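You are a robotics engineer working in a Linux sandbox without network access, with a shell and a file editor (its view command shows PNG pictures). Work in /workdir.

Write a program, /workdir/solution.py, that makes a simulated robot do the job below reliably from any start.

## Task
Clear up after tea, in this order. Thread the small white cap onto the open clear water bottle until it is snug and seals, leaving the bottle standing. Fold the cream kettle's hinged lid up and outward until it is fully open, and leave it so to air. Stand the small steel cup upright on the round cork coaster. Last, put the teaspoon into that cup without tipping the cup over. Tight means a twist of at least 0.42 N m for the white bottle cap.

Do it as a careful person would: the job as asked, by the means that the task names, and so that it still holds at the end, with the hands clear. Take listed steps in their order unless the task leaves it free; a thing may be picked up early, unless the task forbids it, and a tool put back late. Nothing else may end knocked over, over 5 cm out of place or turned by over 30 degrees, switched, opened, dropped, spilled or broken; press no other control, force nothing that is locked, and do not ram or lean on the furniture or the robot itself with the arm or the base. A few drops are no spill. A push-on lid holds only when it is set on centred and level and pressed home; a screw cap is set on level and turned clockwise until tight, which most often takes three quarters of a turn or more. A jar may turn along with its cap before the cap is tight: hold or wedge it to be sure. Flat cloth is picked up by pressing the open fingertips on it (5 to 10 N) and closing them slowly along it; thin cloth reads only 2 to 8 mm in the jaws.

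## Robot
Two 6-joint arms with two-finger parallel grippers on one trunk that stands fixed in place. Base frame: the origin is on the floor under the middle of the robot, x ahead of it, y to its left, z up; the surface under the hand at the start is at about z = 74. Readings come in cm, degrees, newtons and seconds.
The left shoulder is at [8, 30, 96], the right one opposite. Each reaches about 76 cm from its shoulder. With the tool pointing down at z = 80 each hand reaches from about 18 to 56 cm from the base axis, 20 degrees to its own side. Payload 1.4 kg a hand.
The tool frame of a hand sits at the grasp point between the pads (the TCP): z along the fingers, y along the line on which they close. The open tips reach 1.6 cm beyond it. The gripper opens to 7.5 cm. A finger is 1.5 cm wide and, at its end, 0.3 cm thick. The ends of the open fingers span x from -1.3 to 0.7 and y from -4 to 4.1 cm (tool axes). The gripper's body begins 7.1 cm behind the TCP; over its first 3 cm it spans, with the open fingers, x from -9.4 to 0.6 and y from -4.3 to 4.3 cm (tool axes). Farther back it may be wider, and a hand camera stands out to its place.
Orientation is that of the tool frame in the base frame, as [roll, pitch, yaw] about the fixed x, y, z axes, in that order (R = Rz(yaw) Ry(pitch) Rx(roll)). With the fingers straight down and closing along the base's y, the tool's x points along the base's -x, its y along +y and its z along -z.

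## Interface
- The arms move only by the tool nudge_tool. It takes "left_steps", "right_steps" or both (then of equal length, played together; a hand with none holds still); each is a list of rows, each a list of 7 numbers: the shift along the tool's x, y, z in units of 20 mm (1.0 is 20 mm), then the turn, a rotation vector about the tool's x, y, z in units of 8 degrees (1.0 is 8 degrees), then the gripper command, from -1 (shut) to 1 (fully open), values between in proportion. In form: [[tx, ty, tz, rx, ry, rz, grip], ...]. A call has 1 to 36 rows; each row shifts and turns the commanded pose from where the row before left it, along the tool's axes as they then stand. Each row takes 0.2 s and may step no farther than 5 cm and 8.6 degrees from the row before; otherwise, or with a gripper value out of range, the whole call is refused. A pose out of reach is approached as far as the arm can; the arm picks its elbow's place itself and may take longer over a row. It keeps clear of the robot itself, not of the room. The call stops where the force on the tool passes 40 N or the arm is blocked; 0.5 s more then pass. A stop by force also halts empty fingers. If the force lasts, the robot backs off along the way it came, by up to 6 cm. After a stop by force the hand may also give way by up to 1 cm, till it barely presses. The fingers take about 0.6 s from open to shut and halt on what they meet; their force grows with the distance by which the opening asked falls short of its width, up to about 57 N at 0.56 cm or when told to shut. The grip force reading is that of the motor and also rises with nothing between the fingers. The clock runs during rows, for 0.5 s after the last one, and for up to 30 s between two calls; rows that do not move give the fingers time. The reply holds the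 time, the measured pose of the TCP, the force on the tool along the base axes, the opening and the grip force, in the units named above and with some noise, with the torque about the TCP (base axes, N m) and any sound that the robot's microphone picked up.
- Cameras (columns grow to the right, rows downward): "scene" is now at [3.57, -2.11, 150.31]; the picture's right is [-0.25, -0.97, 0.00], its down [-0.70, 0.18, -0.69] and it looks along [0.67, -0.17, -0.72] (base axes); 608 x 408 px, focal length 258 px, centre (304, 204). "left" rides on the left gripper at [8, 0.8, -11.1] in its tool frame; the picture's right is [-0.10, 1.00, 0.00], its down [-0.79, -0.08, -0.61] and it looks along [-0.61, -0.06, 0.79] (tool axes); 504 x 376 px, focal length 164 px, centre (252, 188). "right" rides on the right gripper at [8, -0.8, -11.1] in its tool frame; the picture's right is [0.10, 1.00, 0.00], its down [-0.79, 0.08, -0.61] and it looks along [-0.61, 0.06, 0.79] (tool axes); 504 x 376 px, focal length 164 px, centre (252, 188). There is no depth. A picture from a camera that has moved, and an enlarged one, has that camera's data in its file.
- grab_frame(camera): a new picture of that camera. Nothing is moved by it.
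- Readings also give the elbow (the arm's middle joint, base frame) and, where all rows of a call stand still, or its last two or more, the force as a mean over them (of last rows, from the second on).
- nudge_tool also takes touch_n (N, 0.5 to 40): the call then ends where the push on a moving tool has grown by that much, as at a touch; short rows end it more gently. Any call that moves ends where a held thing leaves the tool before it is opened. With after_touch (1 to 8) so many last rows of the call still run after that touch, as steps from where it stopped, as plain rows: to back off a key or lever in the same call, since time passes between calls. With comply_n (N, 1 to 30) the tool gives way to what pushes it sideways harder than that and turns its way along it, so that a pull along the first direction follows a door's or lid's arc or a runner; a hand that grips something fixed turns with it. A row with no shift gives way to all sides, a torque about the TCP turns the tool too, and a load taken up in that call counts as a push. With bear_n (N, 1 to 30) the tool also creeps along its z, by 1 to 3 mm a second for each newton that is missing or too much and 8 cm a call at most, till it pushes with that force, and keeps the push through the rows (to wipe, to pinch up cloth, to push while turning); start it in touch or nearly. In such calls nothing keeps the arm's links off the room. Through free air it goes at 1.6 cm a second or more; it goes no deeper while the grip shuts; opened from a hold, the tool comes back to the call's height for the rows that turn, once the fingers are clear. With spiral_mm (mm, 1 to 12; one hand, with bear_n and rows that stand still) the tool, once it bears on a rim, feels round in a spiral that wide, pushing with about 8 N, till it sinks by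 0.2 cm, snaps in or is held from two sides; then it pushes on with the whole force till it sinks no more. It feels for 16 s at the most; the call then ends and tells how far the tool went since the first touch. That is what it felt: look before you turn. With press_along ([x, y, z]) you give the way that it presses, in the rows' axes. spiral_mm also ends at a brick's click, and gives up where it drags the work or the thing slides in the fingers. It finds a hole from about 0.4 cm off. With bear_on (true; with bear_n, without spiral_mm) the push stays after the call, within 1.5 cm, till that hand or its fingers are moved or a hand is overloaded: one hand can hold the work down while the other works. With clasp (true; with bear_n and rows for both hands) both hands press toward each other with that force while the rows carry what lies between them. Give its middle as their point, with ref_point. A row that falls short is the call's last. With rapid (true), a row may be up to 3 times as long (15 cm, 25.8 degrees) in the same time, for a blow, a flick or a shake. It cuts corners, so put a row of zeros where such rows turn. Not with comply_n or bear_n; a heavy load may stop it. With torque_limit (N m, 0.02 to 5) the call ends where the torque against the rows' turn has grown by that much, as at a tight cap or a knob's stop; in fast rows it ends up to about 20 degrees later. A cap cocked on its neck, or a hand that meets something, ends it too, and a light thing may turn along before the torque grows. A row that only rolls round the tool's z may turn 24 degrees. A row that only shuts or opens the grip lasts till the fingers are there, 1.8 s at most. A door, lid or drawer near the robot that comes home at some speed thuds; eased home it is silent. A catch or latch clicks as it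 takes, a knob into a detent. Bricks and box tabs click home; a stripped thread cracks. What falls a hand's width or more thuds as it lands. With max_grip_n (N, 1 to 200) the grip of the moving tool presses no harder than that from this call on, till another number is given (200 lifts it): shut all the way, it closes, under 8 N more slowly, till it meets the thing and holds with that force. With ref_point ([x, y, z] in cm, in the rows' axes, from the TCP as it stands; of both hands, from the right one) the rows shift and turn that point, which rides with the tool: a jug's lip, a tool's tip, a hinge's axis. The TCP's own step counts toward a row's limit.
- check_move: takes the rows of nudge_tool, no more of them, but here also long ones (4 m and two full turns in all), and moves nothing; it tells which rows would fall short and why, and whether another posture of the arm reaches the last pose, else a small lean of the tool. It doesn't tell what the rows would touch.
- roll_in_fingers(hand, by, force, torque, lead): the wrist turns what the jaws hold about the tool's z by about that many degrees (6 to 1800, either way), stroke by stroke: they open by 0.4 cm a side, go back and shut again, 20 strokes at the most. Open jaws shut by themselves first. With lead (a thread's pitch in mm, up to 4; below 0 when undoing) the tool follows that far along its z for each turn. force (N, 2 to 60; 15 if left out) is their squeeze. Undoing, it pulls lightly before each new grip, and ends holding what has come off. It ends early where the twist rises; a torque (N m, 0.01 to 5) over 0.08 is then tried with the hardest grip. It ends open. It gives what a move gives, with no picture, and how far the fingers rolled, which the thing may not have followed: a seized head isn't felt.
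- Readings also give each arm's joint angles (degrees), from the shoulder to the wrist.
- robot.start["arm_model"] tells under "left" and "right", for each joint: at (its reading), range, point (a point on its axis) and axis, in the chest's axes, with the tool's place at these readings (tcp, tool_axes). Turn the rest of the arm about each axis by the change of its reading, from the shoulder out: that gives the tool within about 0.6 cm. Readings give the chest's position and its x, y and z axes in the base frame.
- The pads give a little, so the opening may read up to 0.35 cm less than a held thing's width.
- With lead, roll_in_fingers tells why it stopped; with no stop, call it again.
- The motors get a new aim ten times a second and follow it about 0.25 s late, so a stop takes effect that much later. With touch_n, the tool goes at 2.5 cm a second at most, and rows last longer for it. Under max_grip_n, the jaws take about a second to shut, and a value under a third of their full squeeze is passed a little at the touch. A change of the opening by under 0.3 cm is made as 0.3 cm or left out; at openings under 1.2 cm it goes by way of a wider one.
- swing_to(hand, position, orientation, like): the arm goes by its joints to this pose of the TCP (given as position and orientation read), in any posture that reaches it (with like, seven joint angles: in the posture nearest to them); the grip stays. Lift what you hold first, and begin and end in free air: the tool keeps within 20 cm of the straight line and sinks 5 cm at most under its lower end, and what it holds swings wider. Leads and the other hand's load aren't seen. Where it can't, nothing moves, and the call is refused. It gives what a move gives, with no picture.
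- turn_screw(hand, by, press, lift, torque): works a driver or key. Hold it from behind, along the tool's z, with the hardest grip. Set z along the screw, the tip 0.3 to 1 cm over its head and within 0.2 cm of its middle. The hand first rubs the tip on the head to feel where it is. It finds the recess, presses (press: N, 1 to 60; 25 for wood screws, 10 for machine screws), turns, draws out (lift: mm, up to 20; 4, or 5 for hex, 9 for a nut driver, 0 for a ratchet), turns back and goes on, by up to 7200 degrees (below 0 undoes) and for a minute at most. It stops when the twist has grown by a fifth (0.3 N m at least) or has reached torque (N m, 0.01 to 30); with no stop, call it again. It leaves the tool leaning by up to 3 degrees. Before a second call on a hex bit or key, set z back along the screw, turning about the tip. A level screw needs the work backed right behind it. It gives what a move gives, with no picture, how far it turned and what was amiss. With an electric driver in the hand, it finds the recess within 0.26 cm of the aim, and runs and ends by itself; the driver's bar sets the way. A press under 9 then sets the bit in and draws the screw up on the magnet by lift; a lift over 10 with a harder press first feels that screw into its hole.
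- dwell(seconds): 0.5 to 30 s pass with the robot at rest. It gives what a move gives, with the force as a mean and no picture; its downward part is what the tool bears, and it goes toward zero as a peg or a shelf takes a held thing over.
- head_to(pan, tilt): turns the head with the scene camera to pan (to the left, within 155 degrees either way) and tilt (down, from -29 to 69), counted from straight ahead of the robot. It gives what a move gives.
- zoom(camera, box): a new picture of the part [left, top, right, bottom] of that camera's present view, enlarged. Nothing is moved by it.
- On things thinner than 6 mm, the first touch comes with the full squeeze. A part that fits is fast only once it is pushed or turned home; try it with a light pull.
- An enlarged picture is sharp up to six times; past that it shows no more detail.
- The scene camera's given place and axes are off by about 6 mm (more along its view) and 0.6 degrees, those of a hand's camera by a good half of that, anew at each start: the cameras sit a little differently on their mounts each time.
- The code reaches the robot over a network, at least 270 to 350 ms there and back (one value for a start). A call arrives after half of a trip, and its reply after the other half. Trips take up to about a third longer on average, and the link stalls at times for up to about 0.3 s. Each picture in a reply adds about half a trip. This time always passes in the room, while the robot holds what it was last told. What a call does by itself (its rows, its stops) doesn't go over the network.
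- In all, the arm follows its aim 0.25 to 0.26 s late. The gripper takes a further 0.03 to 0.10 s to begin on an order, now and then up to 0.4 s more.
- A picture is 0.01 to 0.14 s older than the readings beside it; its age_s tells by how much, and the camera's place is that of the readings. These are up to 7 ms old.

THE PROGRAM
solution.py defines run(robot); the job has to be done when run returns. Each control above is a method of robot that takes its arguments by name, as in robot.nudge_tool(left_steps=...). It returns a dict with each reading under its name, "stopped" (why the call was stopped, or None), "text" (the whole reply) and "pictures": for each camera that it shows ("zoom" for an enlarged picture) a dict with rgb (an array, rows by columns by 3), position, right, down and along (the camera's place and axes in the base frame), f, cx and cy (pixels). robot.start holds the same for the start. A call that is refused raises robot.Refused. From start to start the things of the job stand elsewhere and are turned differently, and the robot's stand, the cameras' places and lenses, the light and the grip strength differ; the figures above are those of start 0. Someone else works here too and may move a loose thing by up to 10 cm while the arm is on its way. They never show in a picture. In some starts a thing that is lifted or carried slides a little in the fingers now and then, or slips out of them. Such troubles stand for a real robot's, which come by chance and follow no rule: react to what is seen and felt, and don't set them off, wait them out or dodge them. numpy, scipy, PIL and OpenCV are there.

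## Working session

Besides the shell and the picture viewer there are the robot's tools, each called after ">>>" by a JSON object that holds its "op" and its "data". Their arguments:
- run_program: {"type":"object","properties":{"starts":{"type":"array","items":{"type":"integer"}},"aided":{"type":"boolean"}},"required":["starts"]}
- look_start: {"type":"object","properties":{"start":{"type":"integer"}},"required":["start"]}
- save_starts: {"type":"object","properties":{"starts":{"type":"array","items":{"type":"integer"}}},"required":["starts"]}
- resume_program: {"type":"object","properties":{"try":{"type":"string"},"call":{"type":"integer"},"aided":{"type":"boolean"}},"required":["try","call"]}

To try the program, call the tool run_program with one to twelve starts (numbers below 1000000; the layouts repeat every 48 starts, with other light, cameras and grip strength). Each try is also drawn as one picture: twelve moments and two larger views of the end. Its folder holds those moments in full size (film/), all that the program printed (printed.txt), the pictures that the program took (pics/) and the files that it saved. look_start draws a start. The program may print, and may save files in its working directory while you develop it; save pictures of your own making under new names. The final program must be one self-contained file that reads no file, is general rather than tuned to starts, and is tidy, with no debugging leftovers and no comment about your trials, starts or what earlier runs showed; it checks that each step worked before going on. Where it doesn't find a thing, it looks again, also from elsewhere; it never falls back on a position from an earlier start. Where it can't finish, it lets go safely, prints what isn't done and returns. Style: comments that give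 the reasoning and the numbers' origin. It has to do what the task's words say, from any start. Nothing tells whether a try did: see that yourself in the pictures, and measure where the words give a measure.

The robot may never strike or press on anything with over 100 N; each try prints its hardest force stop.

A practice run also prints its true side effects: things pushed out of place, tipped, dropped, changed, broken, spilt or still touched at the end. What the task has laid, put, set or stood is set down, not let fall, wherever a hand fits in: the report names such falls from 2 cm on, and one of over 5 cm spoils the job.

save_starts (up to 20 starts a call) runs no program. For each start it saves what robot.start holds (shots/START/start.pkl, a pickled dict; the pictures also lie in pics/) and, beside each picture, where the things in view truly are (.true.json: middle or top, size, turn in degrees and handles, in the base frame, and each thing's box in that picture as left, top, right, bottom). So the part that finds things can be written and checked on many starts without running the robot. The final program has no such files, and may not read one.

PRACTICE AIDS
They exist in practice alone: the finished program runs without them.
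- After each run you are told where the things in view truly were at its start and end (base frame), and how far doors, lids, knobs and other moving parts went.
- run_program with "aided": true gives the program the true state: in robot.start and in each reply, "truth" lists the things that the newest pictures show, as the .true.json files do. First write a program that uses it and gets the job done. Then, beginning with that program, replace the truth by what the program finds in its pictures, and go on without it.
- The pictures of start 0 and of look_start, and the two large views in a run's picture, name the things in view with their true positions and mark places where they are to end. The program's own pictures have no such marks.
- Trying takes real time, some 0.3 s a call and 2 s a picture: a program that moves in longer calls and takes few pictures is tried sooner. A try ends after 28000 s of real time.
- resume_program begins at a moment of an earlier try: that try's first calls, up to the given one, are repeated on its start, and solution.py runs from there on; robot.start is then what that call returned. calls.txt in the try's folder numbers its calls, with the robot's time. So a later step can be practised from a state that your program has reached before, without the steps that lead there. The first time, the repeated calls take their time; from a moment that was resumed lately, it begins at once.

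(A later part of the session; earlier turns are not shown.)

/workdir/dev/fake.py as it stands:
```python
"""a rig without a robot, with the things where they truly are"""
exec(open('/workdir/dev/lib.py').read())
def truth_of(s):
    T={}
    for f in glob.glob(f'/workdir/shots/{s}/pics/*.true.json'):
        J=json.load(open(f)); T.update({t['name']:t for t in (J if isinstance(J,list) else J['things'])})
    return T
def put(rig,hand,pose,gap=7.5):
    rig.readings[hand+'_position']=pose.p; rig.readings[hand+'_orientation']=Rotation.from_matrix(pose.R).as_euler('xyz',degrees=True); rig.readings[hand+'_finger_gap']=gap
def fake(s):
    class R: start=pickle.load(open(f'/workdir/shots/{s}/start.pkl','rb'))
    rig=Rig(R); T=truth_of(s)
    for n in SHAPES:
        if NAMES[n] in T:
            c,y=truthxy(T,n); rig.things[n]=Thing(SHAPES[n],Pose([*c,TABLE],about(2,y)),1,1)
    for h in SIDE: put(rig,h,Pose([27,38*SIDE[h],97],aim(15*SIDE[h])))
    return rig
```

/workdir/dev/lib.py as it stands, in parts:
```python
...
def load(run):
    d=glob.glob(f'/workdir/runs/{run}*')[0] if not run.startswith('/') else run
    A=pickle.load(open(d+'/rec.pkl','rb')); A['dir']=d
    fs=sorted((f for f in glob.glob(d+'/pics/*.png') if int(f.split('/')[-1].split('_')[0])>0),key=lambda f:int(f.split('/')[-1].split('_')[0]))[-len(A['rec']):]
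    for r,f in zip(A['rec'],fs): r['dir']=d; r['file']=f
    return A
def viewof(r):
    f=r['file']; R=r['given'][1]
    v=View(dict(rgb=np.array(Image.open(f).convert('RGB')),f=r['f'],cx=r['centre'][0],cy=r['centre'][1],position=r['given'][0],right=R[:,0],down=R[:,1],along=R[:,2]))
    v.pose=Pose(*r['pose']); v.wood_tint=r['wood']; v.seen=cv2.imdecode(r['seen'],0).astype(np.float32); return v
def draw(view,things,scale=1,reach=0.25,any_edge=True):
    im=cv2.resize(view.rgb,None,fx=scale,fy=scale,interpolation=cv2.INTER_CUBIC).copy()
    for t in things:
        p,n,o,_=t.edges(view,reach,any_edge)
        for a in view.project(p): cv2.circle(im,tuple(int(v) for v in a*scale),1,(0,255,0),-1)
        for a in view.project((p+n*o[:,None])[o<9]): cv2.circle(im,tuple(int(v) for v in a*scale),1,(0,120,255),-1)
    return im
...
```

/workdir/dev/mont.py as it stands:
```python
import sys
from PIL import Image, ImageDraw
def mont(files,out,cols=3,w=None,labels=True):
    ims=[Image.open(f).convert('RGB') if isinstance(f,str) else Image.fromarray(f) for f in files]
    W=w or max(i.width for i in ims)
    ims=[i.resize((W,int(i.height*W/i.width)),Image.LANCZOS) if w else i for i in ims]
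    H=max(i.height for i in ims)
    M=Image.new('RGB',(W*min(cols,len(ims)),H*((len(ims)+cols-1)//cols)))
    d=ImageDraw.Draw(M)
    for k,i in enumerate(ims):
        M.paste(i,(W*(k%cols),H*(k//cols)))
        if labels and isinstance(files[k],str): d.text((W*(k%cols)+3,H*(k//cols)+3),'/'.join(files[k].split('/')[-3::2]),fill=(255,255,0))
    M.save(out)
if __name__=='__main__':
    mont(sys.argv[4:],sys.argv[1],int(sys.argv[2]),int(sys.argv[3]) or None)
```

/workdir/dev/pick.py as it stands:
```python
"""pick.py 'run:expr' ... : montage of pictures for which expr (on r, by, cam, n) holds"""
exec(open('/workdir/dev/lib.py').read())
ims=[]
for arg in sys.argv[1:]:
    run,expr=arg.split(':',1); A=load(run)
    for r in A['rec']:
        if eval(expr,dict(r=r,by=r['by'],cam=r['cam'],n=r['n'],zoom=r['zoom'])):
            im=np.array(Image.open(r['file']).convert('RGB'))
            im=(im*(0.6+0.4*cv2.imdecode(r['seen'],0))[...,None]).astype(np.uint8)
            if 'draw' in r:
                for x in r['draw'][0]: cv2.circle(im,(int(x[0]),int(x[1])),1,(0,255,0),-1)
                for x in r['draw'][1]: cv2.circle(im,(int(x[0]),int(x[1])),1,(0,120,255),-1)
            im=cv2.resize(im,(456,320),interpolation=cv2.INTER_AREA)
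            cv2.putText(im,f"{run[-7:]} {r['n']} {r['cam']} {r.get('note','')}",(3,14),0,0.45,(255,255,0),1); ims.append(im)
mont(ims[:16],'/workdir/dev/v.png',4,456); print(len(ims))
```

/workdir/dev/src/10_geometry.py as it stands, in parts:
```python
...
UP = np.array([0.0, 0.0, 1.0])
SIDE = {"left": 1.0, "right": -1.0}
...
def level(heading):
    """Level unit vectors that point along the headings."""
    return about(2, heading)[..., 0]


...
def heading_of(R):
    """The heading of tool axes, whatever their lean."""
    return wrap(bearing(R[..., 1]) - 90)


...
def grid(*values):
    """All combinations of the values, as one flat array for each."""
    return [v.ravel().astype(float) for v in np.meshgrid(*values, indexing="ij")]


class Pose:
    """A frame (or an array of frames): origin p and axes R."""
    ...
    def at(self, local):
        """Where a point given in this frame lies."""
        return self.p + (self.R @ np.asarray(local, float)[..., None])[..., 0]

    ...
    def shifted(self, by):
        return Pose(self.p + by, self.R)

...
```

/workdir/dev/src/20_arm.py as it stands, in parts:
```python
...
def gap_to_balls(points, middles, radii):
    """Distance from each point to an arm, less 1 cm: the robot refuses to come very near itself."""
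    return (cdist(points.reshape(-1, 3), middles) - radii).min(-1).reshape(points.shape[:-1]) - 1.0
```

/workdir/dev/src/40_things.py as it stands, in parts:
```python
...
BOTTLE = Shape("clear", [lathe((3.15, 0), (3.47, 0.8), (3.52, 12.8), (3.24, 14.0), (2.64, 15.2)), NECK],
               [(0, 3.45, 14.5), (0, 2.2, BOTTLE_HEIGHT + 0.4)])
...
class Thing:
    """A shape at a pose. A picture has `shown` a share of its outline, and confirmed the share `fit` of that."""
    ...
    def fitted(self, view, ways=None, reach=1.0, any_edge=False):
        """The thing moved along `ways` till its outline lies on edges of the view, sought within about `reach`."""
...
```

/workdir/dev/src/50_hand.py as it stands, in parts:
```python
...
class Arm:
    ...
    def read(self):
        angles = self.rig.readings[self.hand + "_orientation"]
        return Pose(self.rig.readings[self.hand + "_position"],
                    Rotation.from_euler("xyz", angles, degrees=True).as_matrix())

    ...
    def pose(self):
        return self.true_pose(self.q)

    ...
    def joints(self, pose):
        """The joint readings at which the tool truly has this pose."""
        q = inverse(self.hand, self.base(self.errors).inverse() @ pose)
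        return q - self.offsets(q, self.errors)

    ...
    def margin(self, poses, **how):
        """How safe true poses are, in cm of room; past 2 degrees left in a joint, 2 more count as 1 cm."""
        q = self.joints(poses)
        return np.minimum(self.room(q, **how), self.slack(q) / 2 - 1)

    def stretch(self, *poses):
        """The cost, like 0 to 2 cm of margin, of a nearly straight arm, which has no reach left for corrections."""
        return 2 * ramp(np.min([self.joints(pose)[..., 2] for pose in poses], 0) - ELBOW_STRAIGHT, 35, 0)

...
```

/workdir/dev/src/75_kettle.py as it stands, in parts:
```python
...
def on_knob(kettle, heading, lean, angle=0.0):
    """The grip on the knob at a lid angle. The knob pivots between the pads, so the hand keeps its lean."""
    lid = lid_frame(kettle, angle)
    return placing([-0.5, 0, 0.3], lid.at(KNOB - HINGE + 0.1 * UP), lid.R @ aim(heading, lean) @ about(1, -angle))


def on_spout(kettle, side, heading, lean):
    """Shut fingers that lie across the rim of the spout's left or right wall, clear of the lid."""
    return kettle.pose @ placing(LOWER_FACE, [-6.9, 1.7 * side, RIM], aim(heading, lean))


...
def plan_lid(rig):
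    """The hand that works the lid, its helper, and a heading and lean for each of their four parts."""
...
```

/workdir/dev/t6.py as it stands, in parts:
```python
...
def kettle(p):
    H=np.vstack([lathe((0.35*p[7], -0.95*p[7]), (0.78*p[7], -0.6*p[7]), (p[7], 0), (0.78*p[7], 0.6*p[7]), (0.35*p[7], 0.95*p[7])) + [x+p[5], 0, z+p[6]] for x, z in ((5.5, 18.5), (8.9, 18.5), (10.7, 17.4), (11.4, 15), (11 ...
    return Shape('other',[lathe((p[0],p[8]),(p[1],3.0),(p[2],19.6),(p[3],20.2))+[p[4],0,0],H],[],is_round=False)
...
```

```bash
cd /workdir && f=runs/049_start114/log.txt; sed -n 1,70p $f | grep -n "bottle\|r n=" | cut -c1-190 | tail -22; grep "^stroke\|^in hand cap\|^again cap\|  ring" $f | cut -c1-150; grep "^take the knob\|^hold the k\|^prop\|^push" $f; python3 dev/pick.py "049_start114:'hold_bottle' in by" "049_start114:240<n<246 and cam=='scene' and zoom"; python3 - <<'E'
import pickle,numpy as np
np.set_printoptions(precision=2,suppress=True,linewidth=170)
A=pickle.load(open('/workdir/runs/049_start114/rec.pkl','rb')); print(A['head']); print(A['errors'])
E
sed -n 238,246p runs/049_start114/calls.txt | cut -c1-400
```

```text
16:  #32 54.9 r n=9 [ 34.09 -16.16  98.02] F [0.7, 0.6, -0.5] T [0.0, -0.06, -0.09] g 7.5 0.1  
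17:  #34 60.6 r n=21 [ 26.26 -23.94  97.97] F [3.0, 0.0, 1.5] T [-0.08, -0.04, 0.03] g 7.5 0.0  
18:  #36 64.0 r n=9 [ 27.15 -38.02  96.72] F [-3.9, 1.1, -1.3] T [0.06, 0.04, 0.02] g 7.5 0.0  
20:found bottle scene [54.68 11.59 74.  ] 0.91 1.0 
26:spot bottle scene [54.68 11.59 74.  ] 0.91 1.0 
31:STEP screw the cap onto the bottle
33:  #55 87.5 r n=1 [ 27.86 -38.3   97.08] F [-2.0, 0.7, 0.0] T [0.04, 0.01, 0.03] g 7.5 0.0  
34:  #56 95.7 r n=36 [56.95  4.38 96.07] F [-4.5, -2.7, 2.1] T [-0.04, 0.04, -0.07] g 7.5 0.2  
35:  #57 97.9 r n=6 [56.6   3.98 86.67] F [-14.4, -3.3, 4.8] T [0.01, -0.02, -0.03] g 7.5 0.0  
36:  #58 99.0 r n=1 [56.17  4.13 86.39] F [-1.8, 1.0, 1.1] T [0.0, 0.04, -0.02] g 7.5 0.1  
37:again bottle scene [54.68 11.59 74.  ] [54.68 11.59 74.  ] 0.91 1.0 
38:  #60 100.8 r n=2 [55.74  7.24 86.57] F [1.6, 0.4, -1.0] T [0.0, 0.03, 0.09] g 7.5 0.1  
39:  #61 101.9 r n=1 [55.68  6.9  85.94] F [-2.1, -0.8, -0.8] T [0.04, -0.08, -0.03] g 7.5 0.2  
40:  #62 103.3 r n=1 [55.59  7.09 86.35] F [-6.5, -2.9, 1.7] T [-0.03, 0.04, -0.02] g 7.5 0.0  
41:hand sees bottle [-0.22  0.44  0.36] [0.15 0.27 0.  ] 0.39 0.66 
42:again bottle scene [54.68 11.59 74.  ] [54.68 11.59 74.  ] 0.91 0.93 
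43:  #66 107.1 r n=7 [54.59 10.89 86.6 ] F [-9.2, -5.2, 2.5] T [0.0, -0.02, 0.11] g 7.5 0.0  
44:  #67 108.2 r n=1 [54.93 10.71 86.67] F [-15.9, -7.3, 4.6] T [0.02, -0.04, 0.03] g 7.5 0.0  
45:  #68 109.3 r n=1 [54.61 10.94 86.1 ] F [12.8, 6.0, -4.8] T [0.08, 0.06, 0.13] g 7.5 0.1  
46:  #69 110.4 r n=1 [54.98 10.81 86.48] F [-5.2, -0.8, 1.9] T [-0.01, 0.0, 0.04] g 7.5 0.1  
47:  #70 112.2 r n=1 [55.13 10.83 86.52] F [-5.3, -2.9, 0.7] T [0.02, -0.07, -0.03] g 6.34 55.3 {'max_grip_n': 200} 
48:held bottle [54.68 11.59 74.  ] [55.45 12.37 91.89] 0.9 0.8 
again cap left [62.57 16.67 74.  ] [62.65 16.64 74.  ] 1.0 1.0 
again cap left [62.65 16.64 74.  ] [62.58 16.6  74.  ] 1.0 1.0 
in hand cap 4.16 [np.float64(0.61), np.float64(0.57)] 0.76 [-0.09 -0.01 -0.14 -0.    0.    0.  ] [61.57 16.77 75.84] 
in hand cap 4.16 [np.float64(0.54), np.float64(0.83)] 0.8 [ 0.07  0.01  0.39  0.    0.   -0.  ] [55.47 12.37 93.22] 
  ring 60 [-0.18 -0.26 -0.27]
  ring 120 [-0.25 -0.12 -0.26]
  ring 180 [-0.85  0.14 -1.28]
stroke -1.0 119.36 0.03 [-0.26 -0.19 -0.35] 4.21 
stroke -1.0 119.18 0.09 [-0.25 -0.14 -0.31] 4.2 
stroke -1.0 118.97 0.1 [-0.26 -0.18 -0.44] 4.2 
stroke -1.0 84.99 0.74 [ 0.19  0.06 -0.24] 4.21 
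stroke -1.0 6.27 0.8 [0.11 0.39 0.01] 4.2 
take the knob right 25.0 74.0 2.87
hold the kettle down left -50.0 86.0 0.71
prop the lid left -40.0 86.0 2.06
push the lid up right 25.0 82.0 1.4
take the knob right 25.0 74.0 2.87
hold the kettle down left -50.0 86.0 0.71
prop the lid left -40.0 86.0 2.06
push the lid up right 25.0 82.0 1.4
7
[-0.21  0.19  0.51 -0.33 -0.21  0.58]
{'left': array([ 0.15,  3.78,  0.16,  2.27, -0.12,  0.73,  1.1 ,  0.38,  1.11,  0.06, -1.59,  0.28,  0.18, -0.4 ,  0.07, -0.31,  0.02,  0.13]), 'right': array([ 0.02,  0.43, -0.47, -2.57, -1.5 ,  2.07, -1.  , -0.54,  0.13, -0.01, -0.26,  0.14, -0.4 ,  0.47, -0.02,  0.43,  0.18, -0.11])}
238 389.8 s nudge_tool
239 391.9 s nudge_tool
240 393.5 s nudge_tool
241 394.9 s dwell
242 395.9 s swing_to
243 397.8 s dwell
244 398.1 s zoom
245 398.6 s zoom
246 399.2 s zoom
```

View /workdir/dev/v.png

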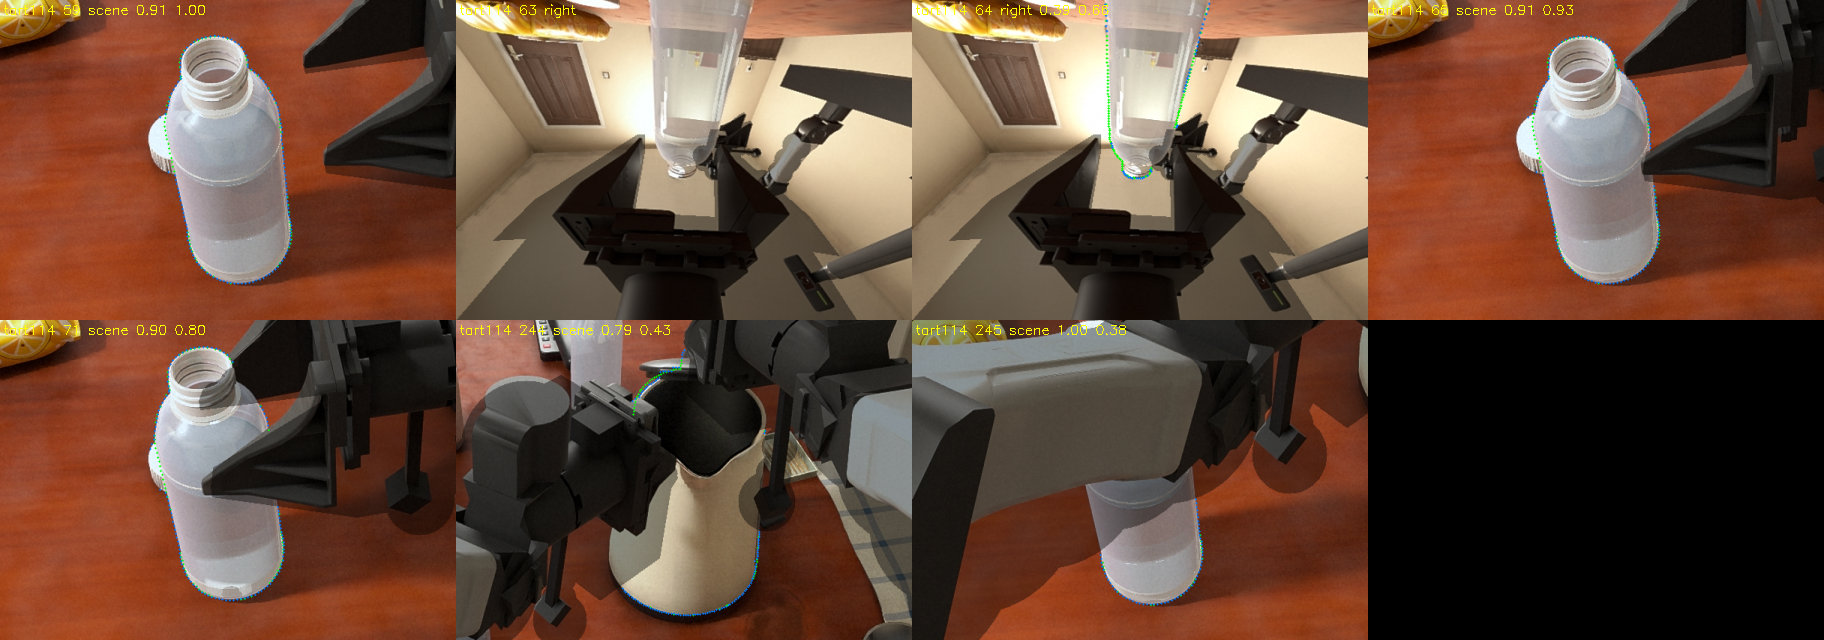

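```bash
cd /workdir && grep -h "^hand sees" runs/03[1-4]*/log.txt runs/04*/log.txt | sed 's/water bottle.*//' | awk '{print $(NF-1)}' | sort -n | tr '\n' ' '; cat > dev/t49.py <<'E'
exec(open('/workdir/dev/lib.py').read())
import os
ims=[]
for d in ['049_start114','047_start55','048_start69','049_start96']:
    A=load(d)
    r=[r for r in A['rec'] if r['cam']=='right' and r['zoom'] and 'hold_bottle' in r['by']][0]
    v=viewof(r); g=Thing(BOTTLE,Pose(*r['guess'])); t=Thing(BOTTLE,Pose(*r['thing']))
    im=draw(v,[t],2); ims.append(im[:480,250:750])
    ahead=level(heading_of(r['arms']['right'][1])); axes=np.array([ahead,np.cross(UP,ahead),UP])
    ways=np.block([[axes*[[1],[1],[0.7]],0*axes],[0*axes[:2],1.5*axes[:2]]])
    for reach in (0.4,0.6,0.8,1.2):
        s=g.fitted(v,ways,reach,True); print(d,reach,axes@(s.pose.at(11*UP)-g.pose.at(11*UP)),round(s.fit,2))
cv2.imwrite('/workdir/dev/v.png',np.hstack(ims)[...,::-1])
E
python3 dev/t49.py
```

```text
0.39 0.54 0.59 0.61 0.62 0.66 0.68 0.7 0.7 0.71 0.71 0.72 0.72 0.73 0.73 0.73 0.74 0.74 0.74 0.74 0.74 0.75 0.75 0.76 0.76 0.77 0.77 0.78 0.78 0.78 0.8 0.81 0.81 0.81 0.81 0.82 0.82 0.83 0.83 0.84 0.84 0.84 0.84 0.85 0.85 0.85 0.86 0.88 0.88 0.88 0.89 0.9 0.9 0.92 0.92 0.93 0.95 049_start114 0.4 [-0.22  0.45  0.37] 0.39
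049_start114 0.6 [-0.22  0.44  0.36] 0.4
049_start114 0.8 [-0.22  0.44  0.36] 0.39
049_start114 1.2 [-0.2   0.46  0.39] 0.46
047_start55 0.4 [ 0.14 -0.01  0.42] 0.69
047_start55 0.6 [-1.08 -0.03 -0.75] 0.61
047_start55 0.8 [-1.08 -0.03 -0.76] 0.61
047_start55 1.2 [-1.13 -0.03 -0.79] 0.63
048_start69 0.4 [-0.72  0.29 -0.01] 0.71
048_start69 0.6 [-0.73  0.29 -0.02] 0.7
048_start69 0.8 [-0.72  0.29 -0.01] 0.7
048_start69 1.2 [-0.71  0.3   0.01] 0.72
049_start96 0.4 [0.15 0.3  0.3 ] 0.73
049_start96 0.6 [0.16 0.3  0.3 ] 0.73
049_start96 0.8 [0.16 0.3  0.3 ] 0.74
049_start96 1.2 [0.16 0.3  0.29] 0.76
```

View /workdir/dev/v.png

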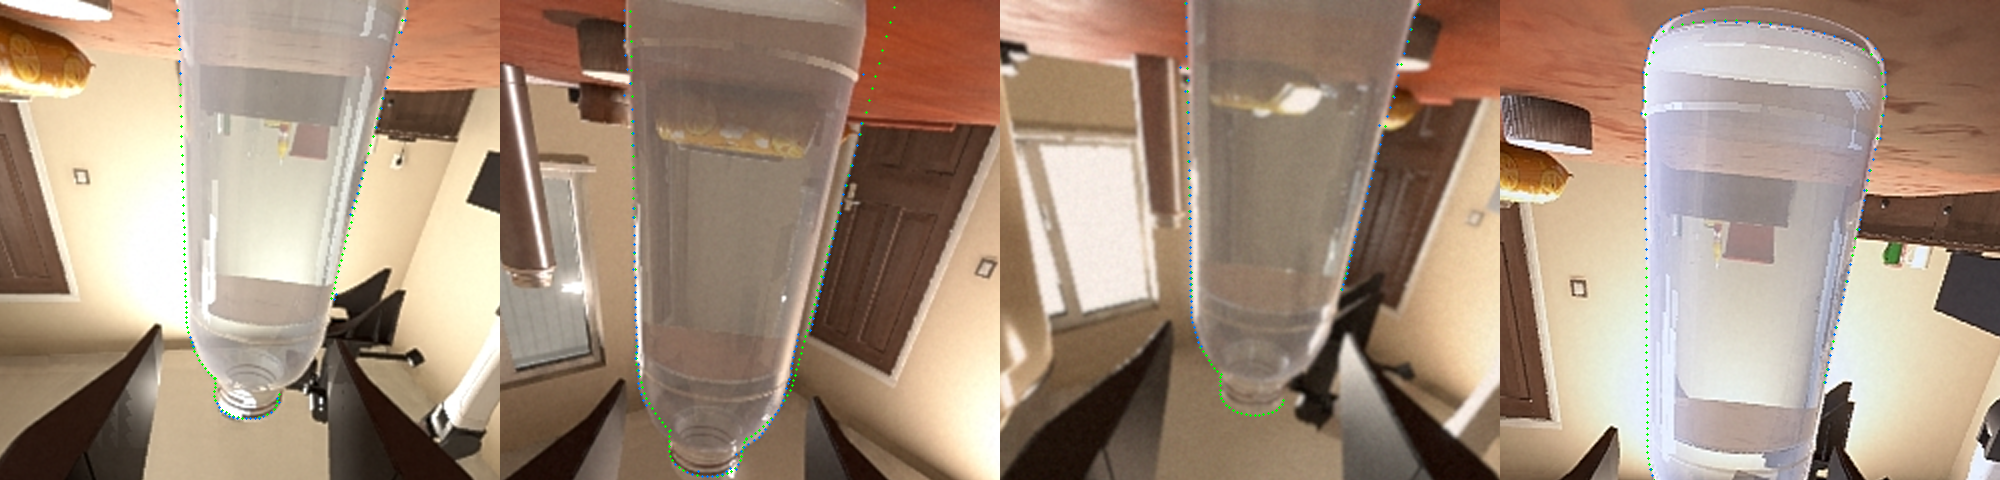

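```bash
cd /workdir && f=runs/049_start114/log.txt; n=$(grep -n "^push the lid" $f | head -1 | cut -d: -f1); sed -n "$((n+1)),$((n+24))p" $f | cut -c1-260; echo; n=$(grep -n "^push the lid" $f | tail -1 | cut -d: -f1); sed -n "$((n+7)),$((n+42))p" $f | grep " l n" | cut -c1-200; grep "#242" $f
```

```text
  #205 322.9 r n=1 [ 26.74 -37.86  96.91] F [-2.9, 2.0, -1.3] T [0.0, -0.04, -0.02] g 5.0 0.1  
  #206 328.8 r n=25 [ 67.52 -11.36  98.58] F [-5.6, -1.1, 0.4] T [-0.04, -0.01, 0.0] g 5.0 0.1  
  #207 329.9 r n=1 [ 67.68 -11.5   98.4 ] F [-6.5, -1.5, -0.9] T [0.02, -0.06, 0.01] g 5.0 0.0  
again kettle scene [72.79 -9.61 74.  ] [72.78 -9.61 74.  ] 0.99 0.75 
  #209 332.9 r n=8 [71.3  -9.79 96.3 ] F [-13.8, -3.6, -0.6] T [0.01, -0.12, 0.01] g 5.0 0.2  
  #210 334.4 r n=1 [71.3  -9.68 96.4 ] F [-9.7, -2.4, -0.3] T [-0.05, -0.39, -0.02] g 2.21 56.7 {'max_grip_n': 200} 
  #211 336.9 l n=1 [26.59 37.85 97.19] F [4.9, 0.3, 1.1] T [0.03, 0.06, 0.04] g 0.0 43.7  
  #212 344.6 l n=34 [63.3  -4.6  96.16] F [-2.1, 0.5, 1.3] T [0.0, 0.06, -0.01] g 0.0 44.0  
  #213 346.9 l n=7 [66.19 -7.1  95.45] F [-10.9, 7.1, 0.2] T [-0.03, -0.1, -0.04] g 0.0 44.2  
  #214 348.1 l n=2 [66.23 -7.15 95.41] F [-0.8, 2.0, 3.5] T [0.02, 0.11, -0.04] g 0.0 44.6  
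  #215 349.4 l n=2 [66.23 -7.22 95.4 ] F [0.0, 3.7, 2.0] T [0.01, 0.11, -0.05] g 0.0 43.8  
  #216 350.6 l n=2 [66.21 -7.25 95.37] F [-6.0, 6.2, 2.2] T [-0.03, -0.01, 0.09] g 0.0 43.4  
  #217 351.9 l n=2 [66.2  -7.29 95.4 ] F [-2.9, 5.7, 1.3] T [-0.01, -0.08, 0.06] g 0.0 43.8  
  #218 353.1 l n=2 [66.18 -7.31 95.38] F [-1.4, 4.6, 0.6] T [-0.05, -0.1, 0.1] g 0.0 44.5  
  #219 354.8 l n=4 [65.16 -8.23 93.54] F [-5.2, 4.5, 6.7] T [-0.01, 0.01, 0.11] g 0.0 43.9  
  #220 357.1 r n=7 [71.32 -9.73 96.49] F [5.6, 1.6, -0.2] T [0.0, 0.17, 0.03] g 2.2 57.1 {'rapid': True} 
tug 6.0 0.14 2.2 None
  #221 358.3 l n=2 [65.12 -8.31 93.45] F [-2.0, 3.9, 7.4] T [0.03, 0.08, 0.1] g 0.0 43.8  
  #222 360.7 r n=7 [71.32 -9.71 96.5 ] F [2.3, 0.1, -2.3] T [0.05, -0.11, 0.1] g 2.2 57.4 {'rapid': True} 
tug 8.0 0.16 2.2 None
  #223 361.9 l n=2 [65.05 -8.33 93.39] F [6.2, -1.5, 7.8] T [-0.05, 0.03, -0.08] g 0.0 43.6  
  #224 364.2 r n=7 [71.37 -9.79 96.56] F [2.2, 1.5, -1.7] T [0.02, -0.07, -0.09] g 2.2 57.3 {'rapid': True} 
tug 10.0 0.22 2.2 None
  #225 365.4 l n=2 [64.99 -8.31 93.16] F [1.2, 0.3, 9.1] T [-0.09, 0.02, -0.05] g 0.0 43.8  

  #271 447.9 l n=36 [59.53 -5.79 92.97] F [-8.8, 5.3, 1.4] T [-0.03, -0.01, 0.04] g 0.03 0.0  
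  #272 449.5 l n=4 [63.53 -4.59 96.12] F [-5.5, 2.4, 1.2] T [-0.01, 0.12, 0.0] g 0.03 0.0  
  #273 451.8 l n=7 [65.91 -7.74 94.92] F [-10.2, 6.3, 1.7] T [-0.08, -0.07, -0.05] g 0.03 0.1  
  #274 453.4 l n=4 [65.75 -7.74 93.63] F [2.1, -0.6, 3.6] T [-0.01, 0.04, -0.05] g 0.01 0.0  
  #276 456.9 l n=2 [65.77 -7.67 93.53] F [4.0, -2.0, 5.1] T [0.02, 0.12, 0.03] g 0.03 0.4  
  #278 460.4 l n=2 [65.71 -7.74 93.39] F [-0.2, 0.7, 8.0] T [-0.02, 0.1, 0.01] g 0.03 0.1  
  #280 463.9 l n=2 [65.67 -7.76 93.24] F [-2.9, 0.8, 8.5] T [-0.08, -0.06, -0.02] g 0.01 0.0  
  #282 467.4 l n=2 [65.56 -7.8  93.08] F [3.2, -1.4, 9.6] T [-0.04, 0.04, -0.12] g 0.01 0.1  
  #284 472.1 l n=8 [65.85 -7.69 94.14] F [-6.6, 4.1, 0.2] T [0.01, 0.01, 0.05] g 0.03 0.1  
  #285 473.2 l n=1 [65.94 -7.87 94.54] F [2.4, -1.8, -1.4] T [0.02, 0.12, -0.04] g 0.03 0.0  
  #287 476.3 l n=3 [66.28 -4.45 94.51] F [10.5, -6.5, -1.9] T [0.1, 0.12, -0.01] g 0.03 0.1  
  #288 477.4 l n=1 [66.23 -4.42 94.77] F [2.6, -2.4, -2.5] T [-0.01, -0.06, -0.02] g 0.03 0.0  
  #289 479.8 l n=8 [69.42 -7.53 96.33] F [-14.4, 8.0, 1.0] T [-0.07, -0.11, 0.07] g 0.01 0.1  
  #299 496.2 l n=8 [64.29 -2.92 96.46] F [9.7, -5.2, -2.7] T [0.03, 0.08, 0.04] g 0.03 0.0  
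  #242 395.9 l n=0 [64.73 -5.92 93.46] F [-2.0, 1.5, -1.1] T [0.01, 0.02, 0.0] g 0.0 43.7 {'hand': 'left', 'position': [63.87, -6.75, 96.52], 'orientation': [-134.7, 88.4, -178.0], 'like': [28.9, 50.8, 0.0, 79.6, -39.2, 75.5, 0.9]} 
```

```bash
cd /workdir && sed -n 210,220p runs/049_start114/calls.txt; cat > solution.py <<'E'
import numpy as np
from scipy.spatial.transform import Rotation
def run(robot):
    s=robot.start
    print(s['left_position'],s['left_orientation'],s['right_position'],s['right_orientation'])
    R=Rotation.from_euler('xyz',s['left_orientation'],degrees=True).as_matrix()
    for d in ([-0.35,-0.7,-0.55],[0,-1.5,0],[0,0,1]):
        row=[*(R.T@np.array(d)/2).tolist(),0,0,0,-1]
        print(d,robot.check_move(left_steps=[row])['text'][:300])
    robot.zoom(camera='scene',box=[270,50,390,130])
    robot.zoom(camera='scene',box=[180,40,400,190])
    robot.grab_frame(camera='left'); robot.grab_frame(camera='right')
E
```

```text
210 334.4 s nudge_tool
211 336.9 s nudge_tool
212 344.6 s nudge_tool
213 346.9 s nudge_tool
214 348.1 s nudge_tool
215 349.4 s nudge_tool
216 350.6 s nudge_tool
217 351.9 s nudge_tool
218 353.1 s nudge_tool
219 354.8 s nudge_tool
220 357.1 s nudge_tool
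```

>>> {"op": "resume_program", "data": {"try": "049_start114", "call": 217}}

```text
start 114: the program ran to its end; ended at 355 s after 7 calls; force stops 0; side effects: kettle lid is still touched; picture: runs/050_start114/film.png
truly, at the start (base frame, cm): water bottle middle [54.4, 11.1, 82.9], turned -65.0 degrees; kettle lid middle [72.6, -9.9, 93.9], turned to -0.0 degrees (shut 0.0, open 82.0); steel cup middle [57.0, -30.0, 76.6], turned -120.0 degrees; coaster middle [54.2, -13.9, 74.3], turned 81.0 degrees; teaspoon middle [37.7, -5.7, 74.7], turned 166.0 degrees; white bottle cap middle [62.3, 16.0, 74.8], turned -180.0 degrees; battery middle [60.5, -56.0, 74.5], turned 90.0 degrees; wipe pack lid middle [74.5, 36.5, 79.0], turned to -0.0 degrees (shut 0.0, open 150.0); wet wipe pack middle [74.5, 36.5, 76.6], turned 112.0 degrees; battery middle [63.0, -56.0, 74.5], turned -100.0 degrees; kettle middle [75.4, -10.0, 83.8], turned 0.0 degrees; kettle switch middle [77.8, -19.7, 76.2], turned to -0.0 degrees (shut 0.0, open 14.0); used battery box middle [58.0, -65.5, 76.2], turned -180.0 degrees; drying cloth middle [77.9, -42.2, 74.1], its own corners [[88.5, -26.3, 74.2], [62.9, -31.3, 74.5], [67.7, -57.2, 74.1], [93.2, -52.1, 74.3]], 100% lying open
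truly, at the end (base frame, cm): water bottle middle [55.2, 12.1, 82.9], turned -80.0 degrees; kettle lid middle [72.7, -10.0, 93.9], turned to -0.0 degrees (shut 0.0, open 82.0); steel cup middle [57.0, -30.0, 76.6], turned -120.0 degrees; coaster middle [54.2, -13.9, 74.3], turned 81.0 degrees; teaspoon middle [37.7, -5.7, 74.7], turned 166.0 degrees; kettle middle [75.5, -10.0, 83.8], turned 0.0 degrees; kettle switch middle [77.8, -19.7, 76.2], turned to 0.0 degrees (shut 0.0, open 14.0); blue bottle cap middle [97.8, -1.1, 89.8], turned 180.0 degrees; toothpick tray middle [89.0, -23.5, 74.4], turned -160.0 degrees; frosted bottle middle [97.8, -1.1, 82.1], turned -180.0 degrees; steel flask middle [92.0, 17.9, 84.6], turned 60.0 degrees; drying cloth middle [77.9, -42.2, 74.1], its own corners [[88.5, -26.3, 74.2], [62.9, -31.3, 74.5], [67.7, -57.2, 74.1], [93.2, -52.1, 74.3]], 100% lying open
truly, parts that move: kettle lid turns from 0 (shut) to 82 (open) degrees: -0 at the start, -0 to 0.1 on the way, -0 at the end; wipe pack lid turns from 0 (shut) to 150 (open) degrees: -0 at the start, -0 to -0 on the way, -0 at the end; kettle switch turns from 0 (shut) to 14 (open) degrees: -0 at the start, -0 to -0 on the way, 0 at the end; flat remote power key slides from 0 (shut) to 1 (open) mm: -0 at the start, -0 to -0 on the way, -0 at the end
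[65.11, -8.01, 98.33] [28.1, 87.7, -21.0] [72.16, -9.69, 94.87] [-174.6, 71.2, -150.5]
[-0.35, -0.7, -0.55] every row is in reach
[0, -1.5, 0] every row is in reach
[0, 0, 1] every row is in reach
```

```bash
cd /workdir && ls runs/050_start114/pics | tail -6; python3 dev/mont.py dev/v.png 2 800 $(ls runs/050_start114/pics/*.png | tail -4)
```

```text
258_zoom.json
258_zoom.png
259_left.json
259_left.png
260_right.json
260_right.png
```

View /workdir/dev/v.png

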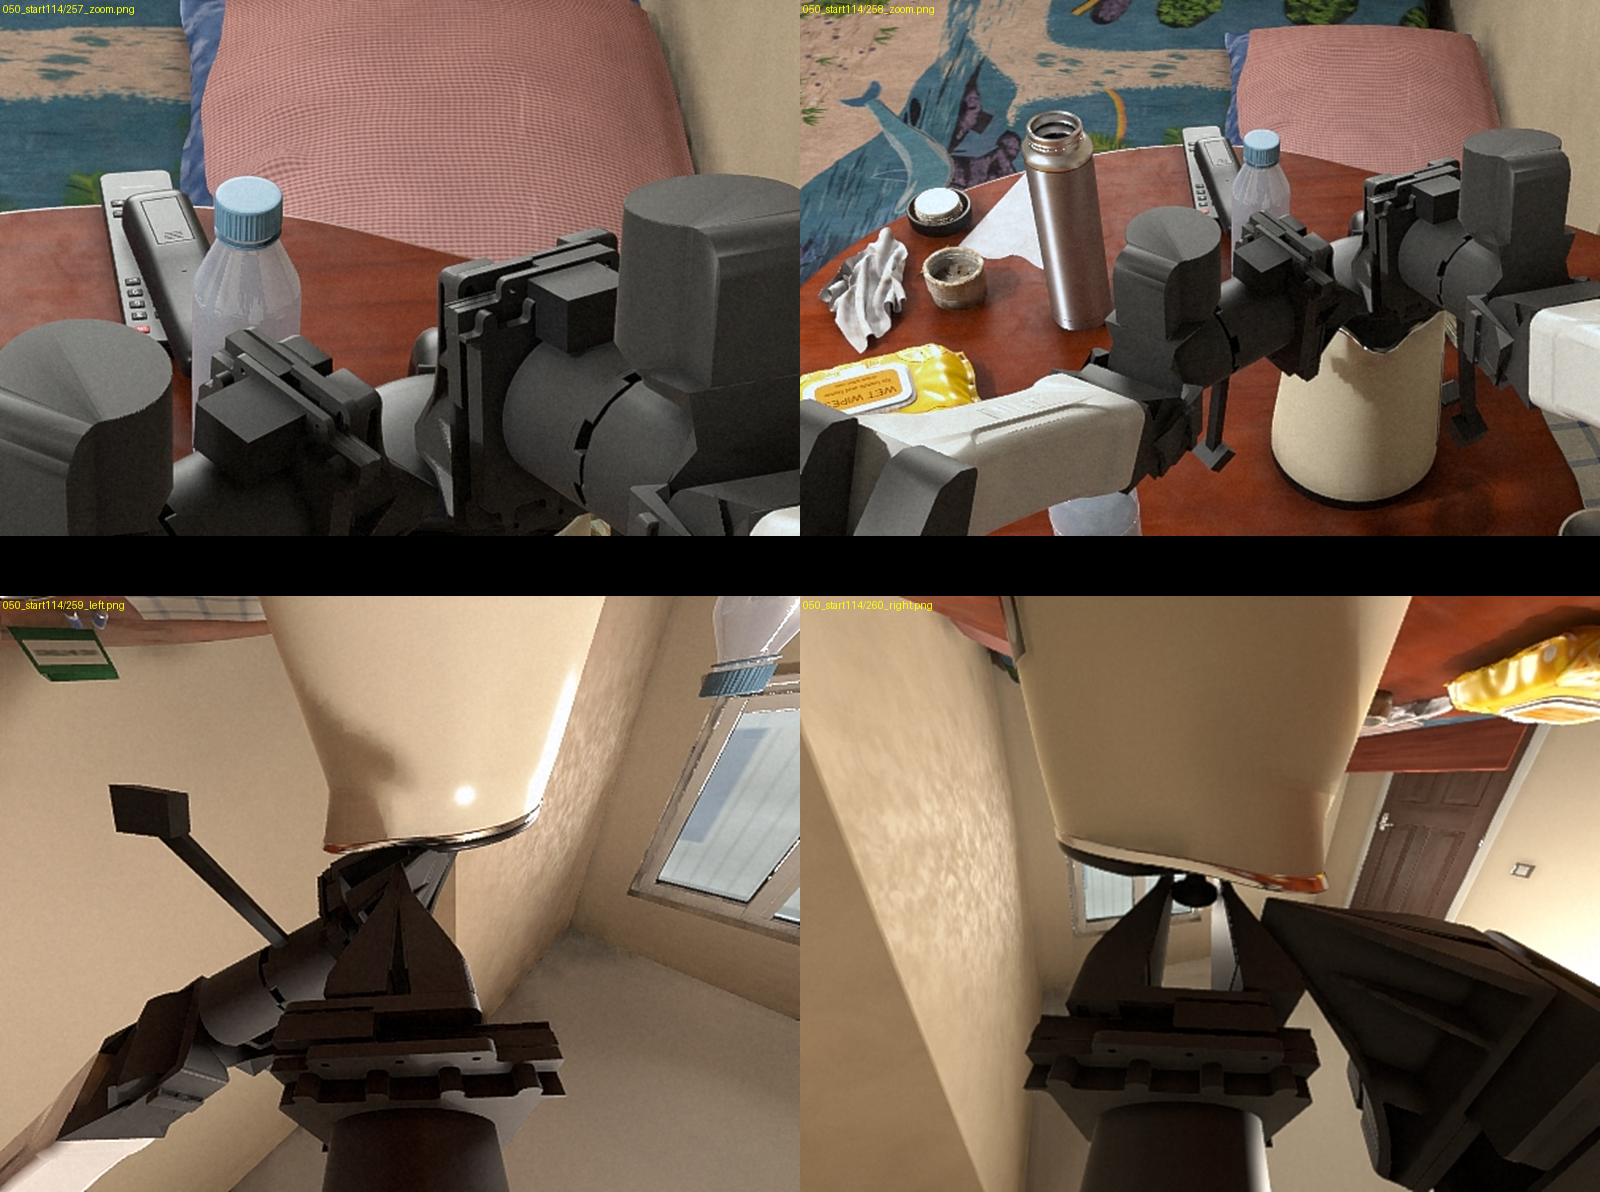

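```bash
cd /workdir && cat > dev/t50.py <<'E'
exec(open('/workdir/dev/fake.py').read())
def log(*a): pass
far=(np.full((1,3),1e3),np.zeros(1))
for s in (18,0,1,12,3,22,30):
    rig=fake(s); rig.things.pop('cap'); kettle=rig.things['kettle']
    arm,helper,knob,press,prop,push=plan_lid(rig); side=SIDE[arm.hand]
    print(s,arm.hand,kettle.p,'knob',knob,'press',press,'prop',prop)
    for inward in (25,30,35,40):
      for lean in (66,74):
        kn=(-side*inward,lean); g=on_knob(kettle,*kn)
        mk=min(arm.margin(on_knob(kettle,*kn,a),gap=5,touch=['kettle'],other_arm=far) for a in (0,30))
        balls=arm.balls(arm.joints(g),gap=2.3)
        h,l=grid(side*np.arange(-20,76,5.),range(58,92,4)); P=on_spout(kettle,-side,h,l)
        m0=helper.margin(P,gap=0,touch=['kettle'],other_arm=far)
        def hh(P):
            m,r=helper.balls(helper.joints(P),0.0); return (gap_to_balls(m,*balls)-r).min(-1)
        a,b=hh(P),hh(P.shifted(1.0*UP))
        k=np.argmax(np.minimum(m0,b)-helper.stretch(P)); k0=np.flatnonzero((h==press[0])&(l==press[1]))[0]
        print('    knob',inward,lean,'m',mk.round(1),'st',arm.stretch(g).round(1),'| present: room',m0[k0].round(1),'hands',a[k0].round(1),b[k0].round(1),'| best',h[k],l[k],m0[k].round(1),b[k].round(1))
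E
python3 dev/t50.py
```

```text
18 right [ 72.25 -10.    74.  ] knob (np.float64(25.0), np.float64(70.0)) press (np.float64(-55.0), np.float64(82.0)) prop (np.float64(-40.0), np.float64(86.0))
    knob 25 66 m 3.3 st 0.0 | present: room 2.0 hands 1.1 0.3 | best -70.0 86.0 2.2 0.4
    knob 25 74 m 2.9 st 0.0 | present: room 2.0 hands 0.6 -0.1 | best -70.0 86.0 2.2 -0.0
    knob 30 66 m 3.3 st 0.0 | present: room 2.0 hands 1.1 0.3 | best -70.0 86.0 2.2 0.3
    knob 30 74 m 3.1 st 0.0 | present: room 2.0 hands 0.7 -0.1 | best -70.0 86.0 2.2 -0.0
    knob 35 66 m 3.3 st 0.0 | present: room 2.0 hands 1.1 0.3 | best -70.0 86.0 2.2 0.3
    knob 35 74 m 3.1 st 0.0 | present: room 2.0 hands 0.8 -0.0 | best -70.0 86.0 2.2 0.0
    knob 40 66 m 3.3 st 0.0 | present: room 2.0 hands 1.2 0.4 | best -70.0 86.0 2.2 0.4
    knob 40 74 m 3.1 st 0.0 | present: room 2.0 hands 0.8 0.1 | best -70.0 90.0 2.1 0.1
0 right [ 64.85 -10.    74.  ] knob (np.float64(25.0), np.float64(70.0)) press (np.float64(-65.0), np.float64(82.0)) prop (np.float64(-55.0), np.float64(86.0))
    knob 25 66 m 3.3 st 0.0 | present: room 1.8 hands 1.0 0.3 | best -75.0 90.0 2.3 0.4
    knob 25 74 m 2.9 st 0.0 | present: room 1.8 hands 0.7 -0.0 | best -75.0 86.0 2.2 0.0
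    knob 30 66 m 3.3 st 0.0 | present: room 1.8 hands 1.1 0.3 | best -75.0 86.0 2.2 0.4
    knob 30 74 m 3.1 st 0.0 | present: room 1.8 hands 0.8 -0.0 | best -75.0 82.0 2.2 0.0
    knob 35 66 m 3.3 st 0.0 | present: room 1.8 hands 1.1 0.3 | best -75.0 82.0 2.2 0.4
    knob 35 74 m 3.1 st 0.0 | present: room 1.8 hands 0.8 0.0 | best -75.0 78.0 2.2 0.1
    knob 40 66 m 3.3 st 0.0 | present: room 1.8 hands 1.2 0.4 | best -75.0 78.0 2.2 0.4
    knob 40 74 m 3.1 st 0.0 | present: room 1.8 hands 0.9 0.1 | best -75.0 74.0 2.2 0.2
1 left [63.95  0.   74.  ] knob (np.float64(-25.0), np.float64(70.0)) press (np.float64(55.0), np.float64(82.0)) prop (np.float64(40.0), np.float64(86.0))
    knob 25 66 m 3.3 st 0.0 | present: room 2.0 hands 1.1 0.3 | best 75.0 90.0 2.3 0.4
    knob 25 74 m 2.9 st 0.0 | present: room 2.0 hands 0.6 -0.1 | best 75.0 86.0 2.2 0.0
    knob 30 66 m 3.3 st 0.0 | present: room 2.0 hands 1.1 0.3 | best 75.0 86.0 2.2 0.4
    knob 30 74 m 3.1 st 0.0 | present: room 2.0 hands 0.7 -0.1 | best 75.0 82.0 2.2 0.0
    knob 35 66 m 3.3 st 0.0 | present: room 2.0 hands 1.1 0.3 | best 75.0 82.0 2.2 0.4
    knob 35 74 m 3.1 st 0.0 | present: room 2.0 hands 0.8 -0.0 | best 75.0 78.0 2.2 0.1
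    knob 40 66 m 3.3 st 0.0 | present: room 2.0 hands 1.2 0.4 | best 75.0 78.0 2.2 0.4
    knob 40 74 m 3.1 st 0.0 | present: room 2.0 hands 0.8 0.1 | best 75.0 74.0 2.2 0.2
12 left [67.35  0.   74.  ] knob (np.float64(-25.0), np.float64(70.0)) press (np.float64(55.0), np.float64(82.0)) prop (np.float64(40.0), np.float64(86.0))
    knob 25 66 m 3.3 st 0.0 | present: room 2.0 hands 1.1 0.3 | best 75.0 90.0 2.3 0.4
    knob 25 74 m 2.9 st 0.0 | present: room 2.0 hands 0.6 -0.1 | best 75.0 86.0 2.2 0.0
    knob 30 66 m 3.3 st 0.0 | present: room 2.0 hands 1.1 0.3 | best 75.0 86.0 2.2 0.4
    knob 30 74 m 3.1 st 0.0 | present: room 2.0 hands 0.7 -0.1 | best 75.0 82.0 2.2 0.0
    knob 35 66 m 3.3 st 0.0 | present: room 2.0 hands 1.1 0.3 | best 75.0 82.0 2.2 0.4
    knob 35 74 m 3.1 st 0.0 | present: room 2.0 hands 0.8 -0.0 | best 75.0 78.0 2.2 0.1
    knob 40 66 m 3.3 st 0.0 | present: room 2.0 hands 1.2 0.4 | best 75.0 78.0 2.2 0.4
    knob 40 74 m 3.1 st 0.0 | present: room 2.0 hands 0.8 0.1 | best 75.0 74.0 2.2 0.2
3 left [64.27  7.87 74.  ] knob (np.float64(-25.0), np.float64(70.0)) press (np.float64(45.0), np.float64(86.0)) prop (np.float64(35.0), np.float64(86.0))
    knob 25 66 m 3.3 st 0.0 | present: room 2.0 hands 1.1 0.3 | best 50.0 90.0 2.1 0.3
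    knob 25 74 m 2.9 st 0.0 | present: room 2.0 hands 0.6 -0.1 | best 50.0 90.0 2.1 -0.1
    knob 30 66 m 3.3 st 0.0 | present: room 2.0 hands 1.1 0.3 | best 20.0 90.0 2.1 0.3
    knob 30 74 m 3.1 st 0.0 | present: room 2.0 hands 0.7 -0.1 | best 25.0 90.0 2.1 -0.1
    knob 35 66 m 3.3 st 0.0 | present: room 2.0 hands 1.1 0.3 | best 25.0 90.0 2.1 0.3
    knob 35 74 m 3.1 st 0.0 | present: room 2.0 hands 0.8 -0.0 | best 30.0 90.0 2.1 0.0
    knob 40 66 m 3.3 st 0.0 | present: room 2.0 hands 1.1 0.3 | best 30.0 90.0 2.1 0.4
    knob 40 74 m 3.1 st 0.0 | present: room 2.0 hands 0.8 0.1 | best 35.0 90.0 2.1 0.1
22 right [65.95 -5.   74.  ] knob (np.float64(25.0), np.float64(70.0)) press (np.float64(-35.0), np.float64(90.0)) prop (np.float64(-20.0), np.float64(90.0))
    knob 25 66 m 3.3 st 0.0 | present: room 1.2 hands 1.0 0.2 | best -30.0 90.0 2.1 0.2
    knob 25 74 m 2.9 st 0.0 | present: room 1.2 hands 0.5 -0.1 | best -40.0 90.0 0.2 -0.1
    knob 30 66 m 3.3 st 0.0 | present: room 1.2 hands 1.1 0.3 | best -20.0 90.0 2.1 0.3
    knob 30 74 m 3.1 st 0.0 | present: room 1.2 hands 0.7 -0.1 | best -25.0 90.0 2.1 -0.1
    knob 35 66 m 3.3 st 0.0 | present: room 1.2 hands 1.1 0.3 | best -25.0 90.0 2.1 0.3
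    knob 35 74 m 3.1 st 0.0 | present: room 1.2 hands 0.8 -0.0 | best -30.0 90.0 2.1 0.0
    knob 40 66 m 3.3 st 0.0 | present: room 1.2 hands 1.1 0.4 | best -30.0 90.0 2.1 0.4
    knob 40 74 m 3.1 st 0.0 | present: room 1.2 hands 0.9 0.1 | best -35.0 90.0 1.2 0.1
30 right [69.35 -5.   74.  ] knob (np.float64(25.0), np.float64(70.0)) press (np.float64(-50.0), np.float64(86.0)) prop (np.float64(-30.0), np.float64(86.0))
    knob 25 66 m 3.3 st 0.0 | present: room 1.0 hands 1.1 0.3 | best -55.0 90.0 0.3 0.3
    knob 25 74 m 2.9 st 0.0 | present: room 1.0 hands 0.7 -0.1 | best -55.0 86.0 0.0 -0.1
    knob 30 66 m 3.3 st 0.0 | present: room 1.0 hands 1.1 0.3 | best -20.0 90.0 2.1 0.3
    knob 30 74 m 3.1 st 0.0 | present: room 1.0 hands 0.7 -0.1 | best -25.0 90.0 2.1 -0.1
    knob 35 66 m 3.3 st 0.0 | present: room 1.0 hands 1.1 0.3 | best -25.0 90.0 2.1 0.3
    knob 35 74 m 3.1 st 0.0 | present: room 1.0 hands 0.8 -0.0 | best -30.0 90.0 2.1 0.0
    knob 40 66 m 3.3 st 0.0 | present: room 1.0 hands 1.1 0.3 | best -30.0 90.0 2.1 0.4
    knob 40 74 m 3.1 st 0.0 | present: room 1.0 hands 0.8 0.1 | best -35.0 90.0 2.1 0.1
```

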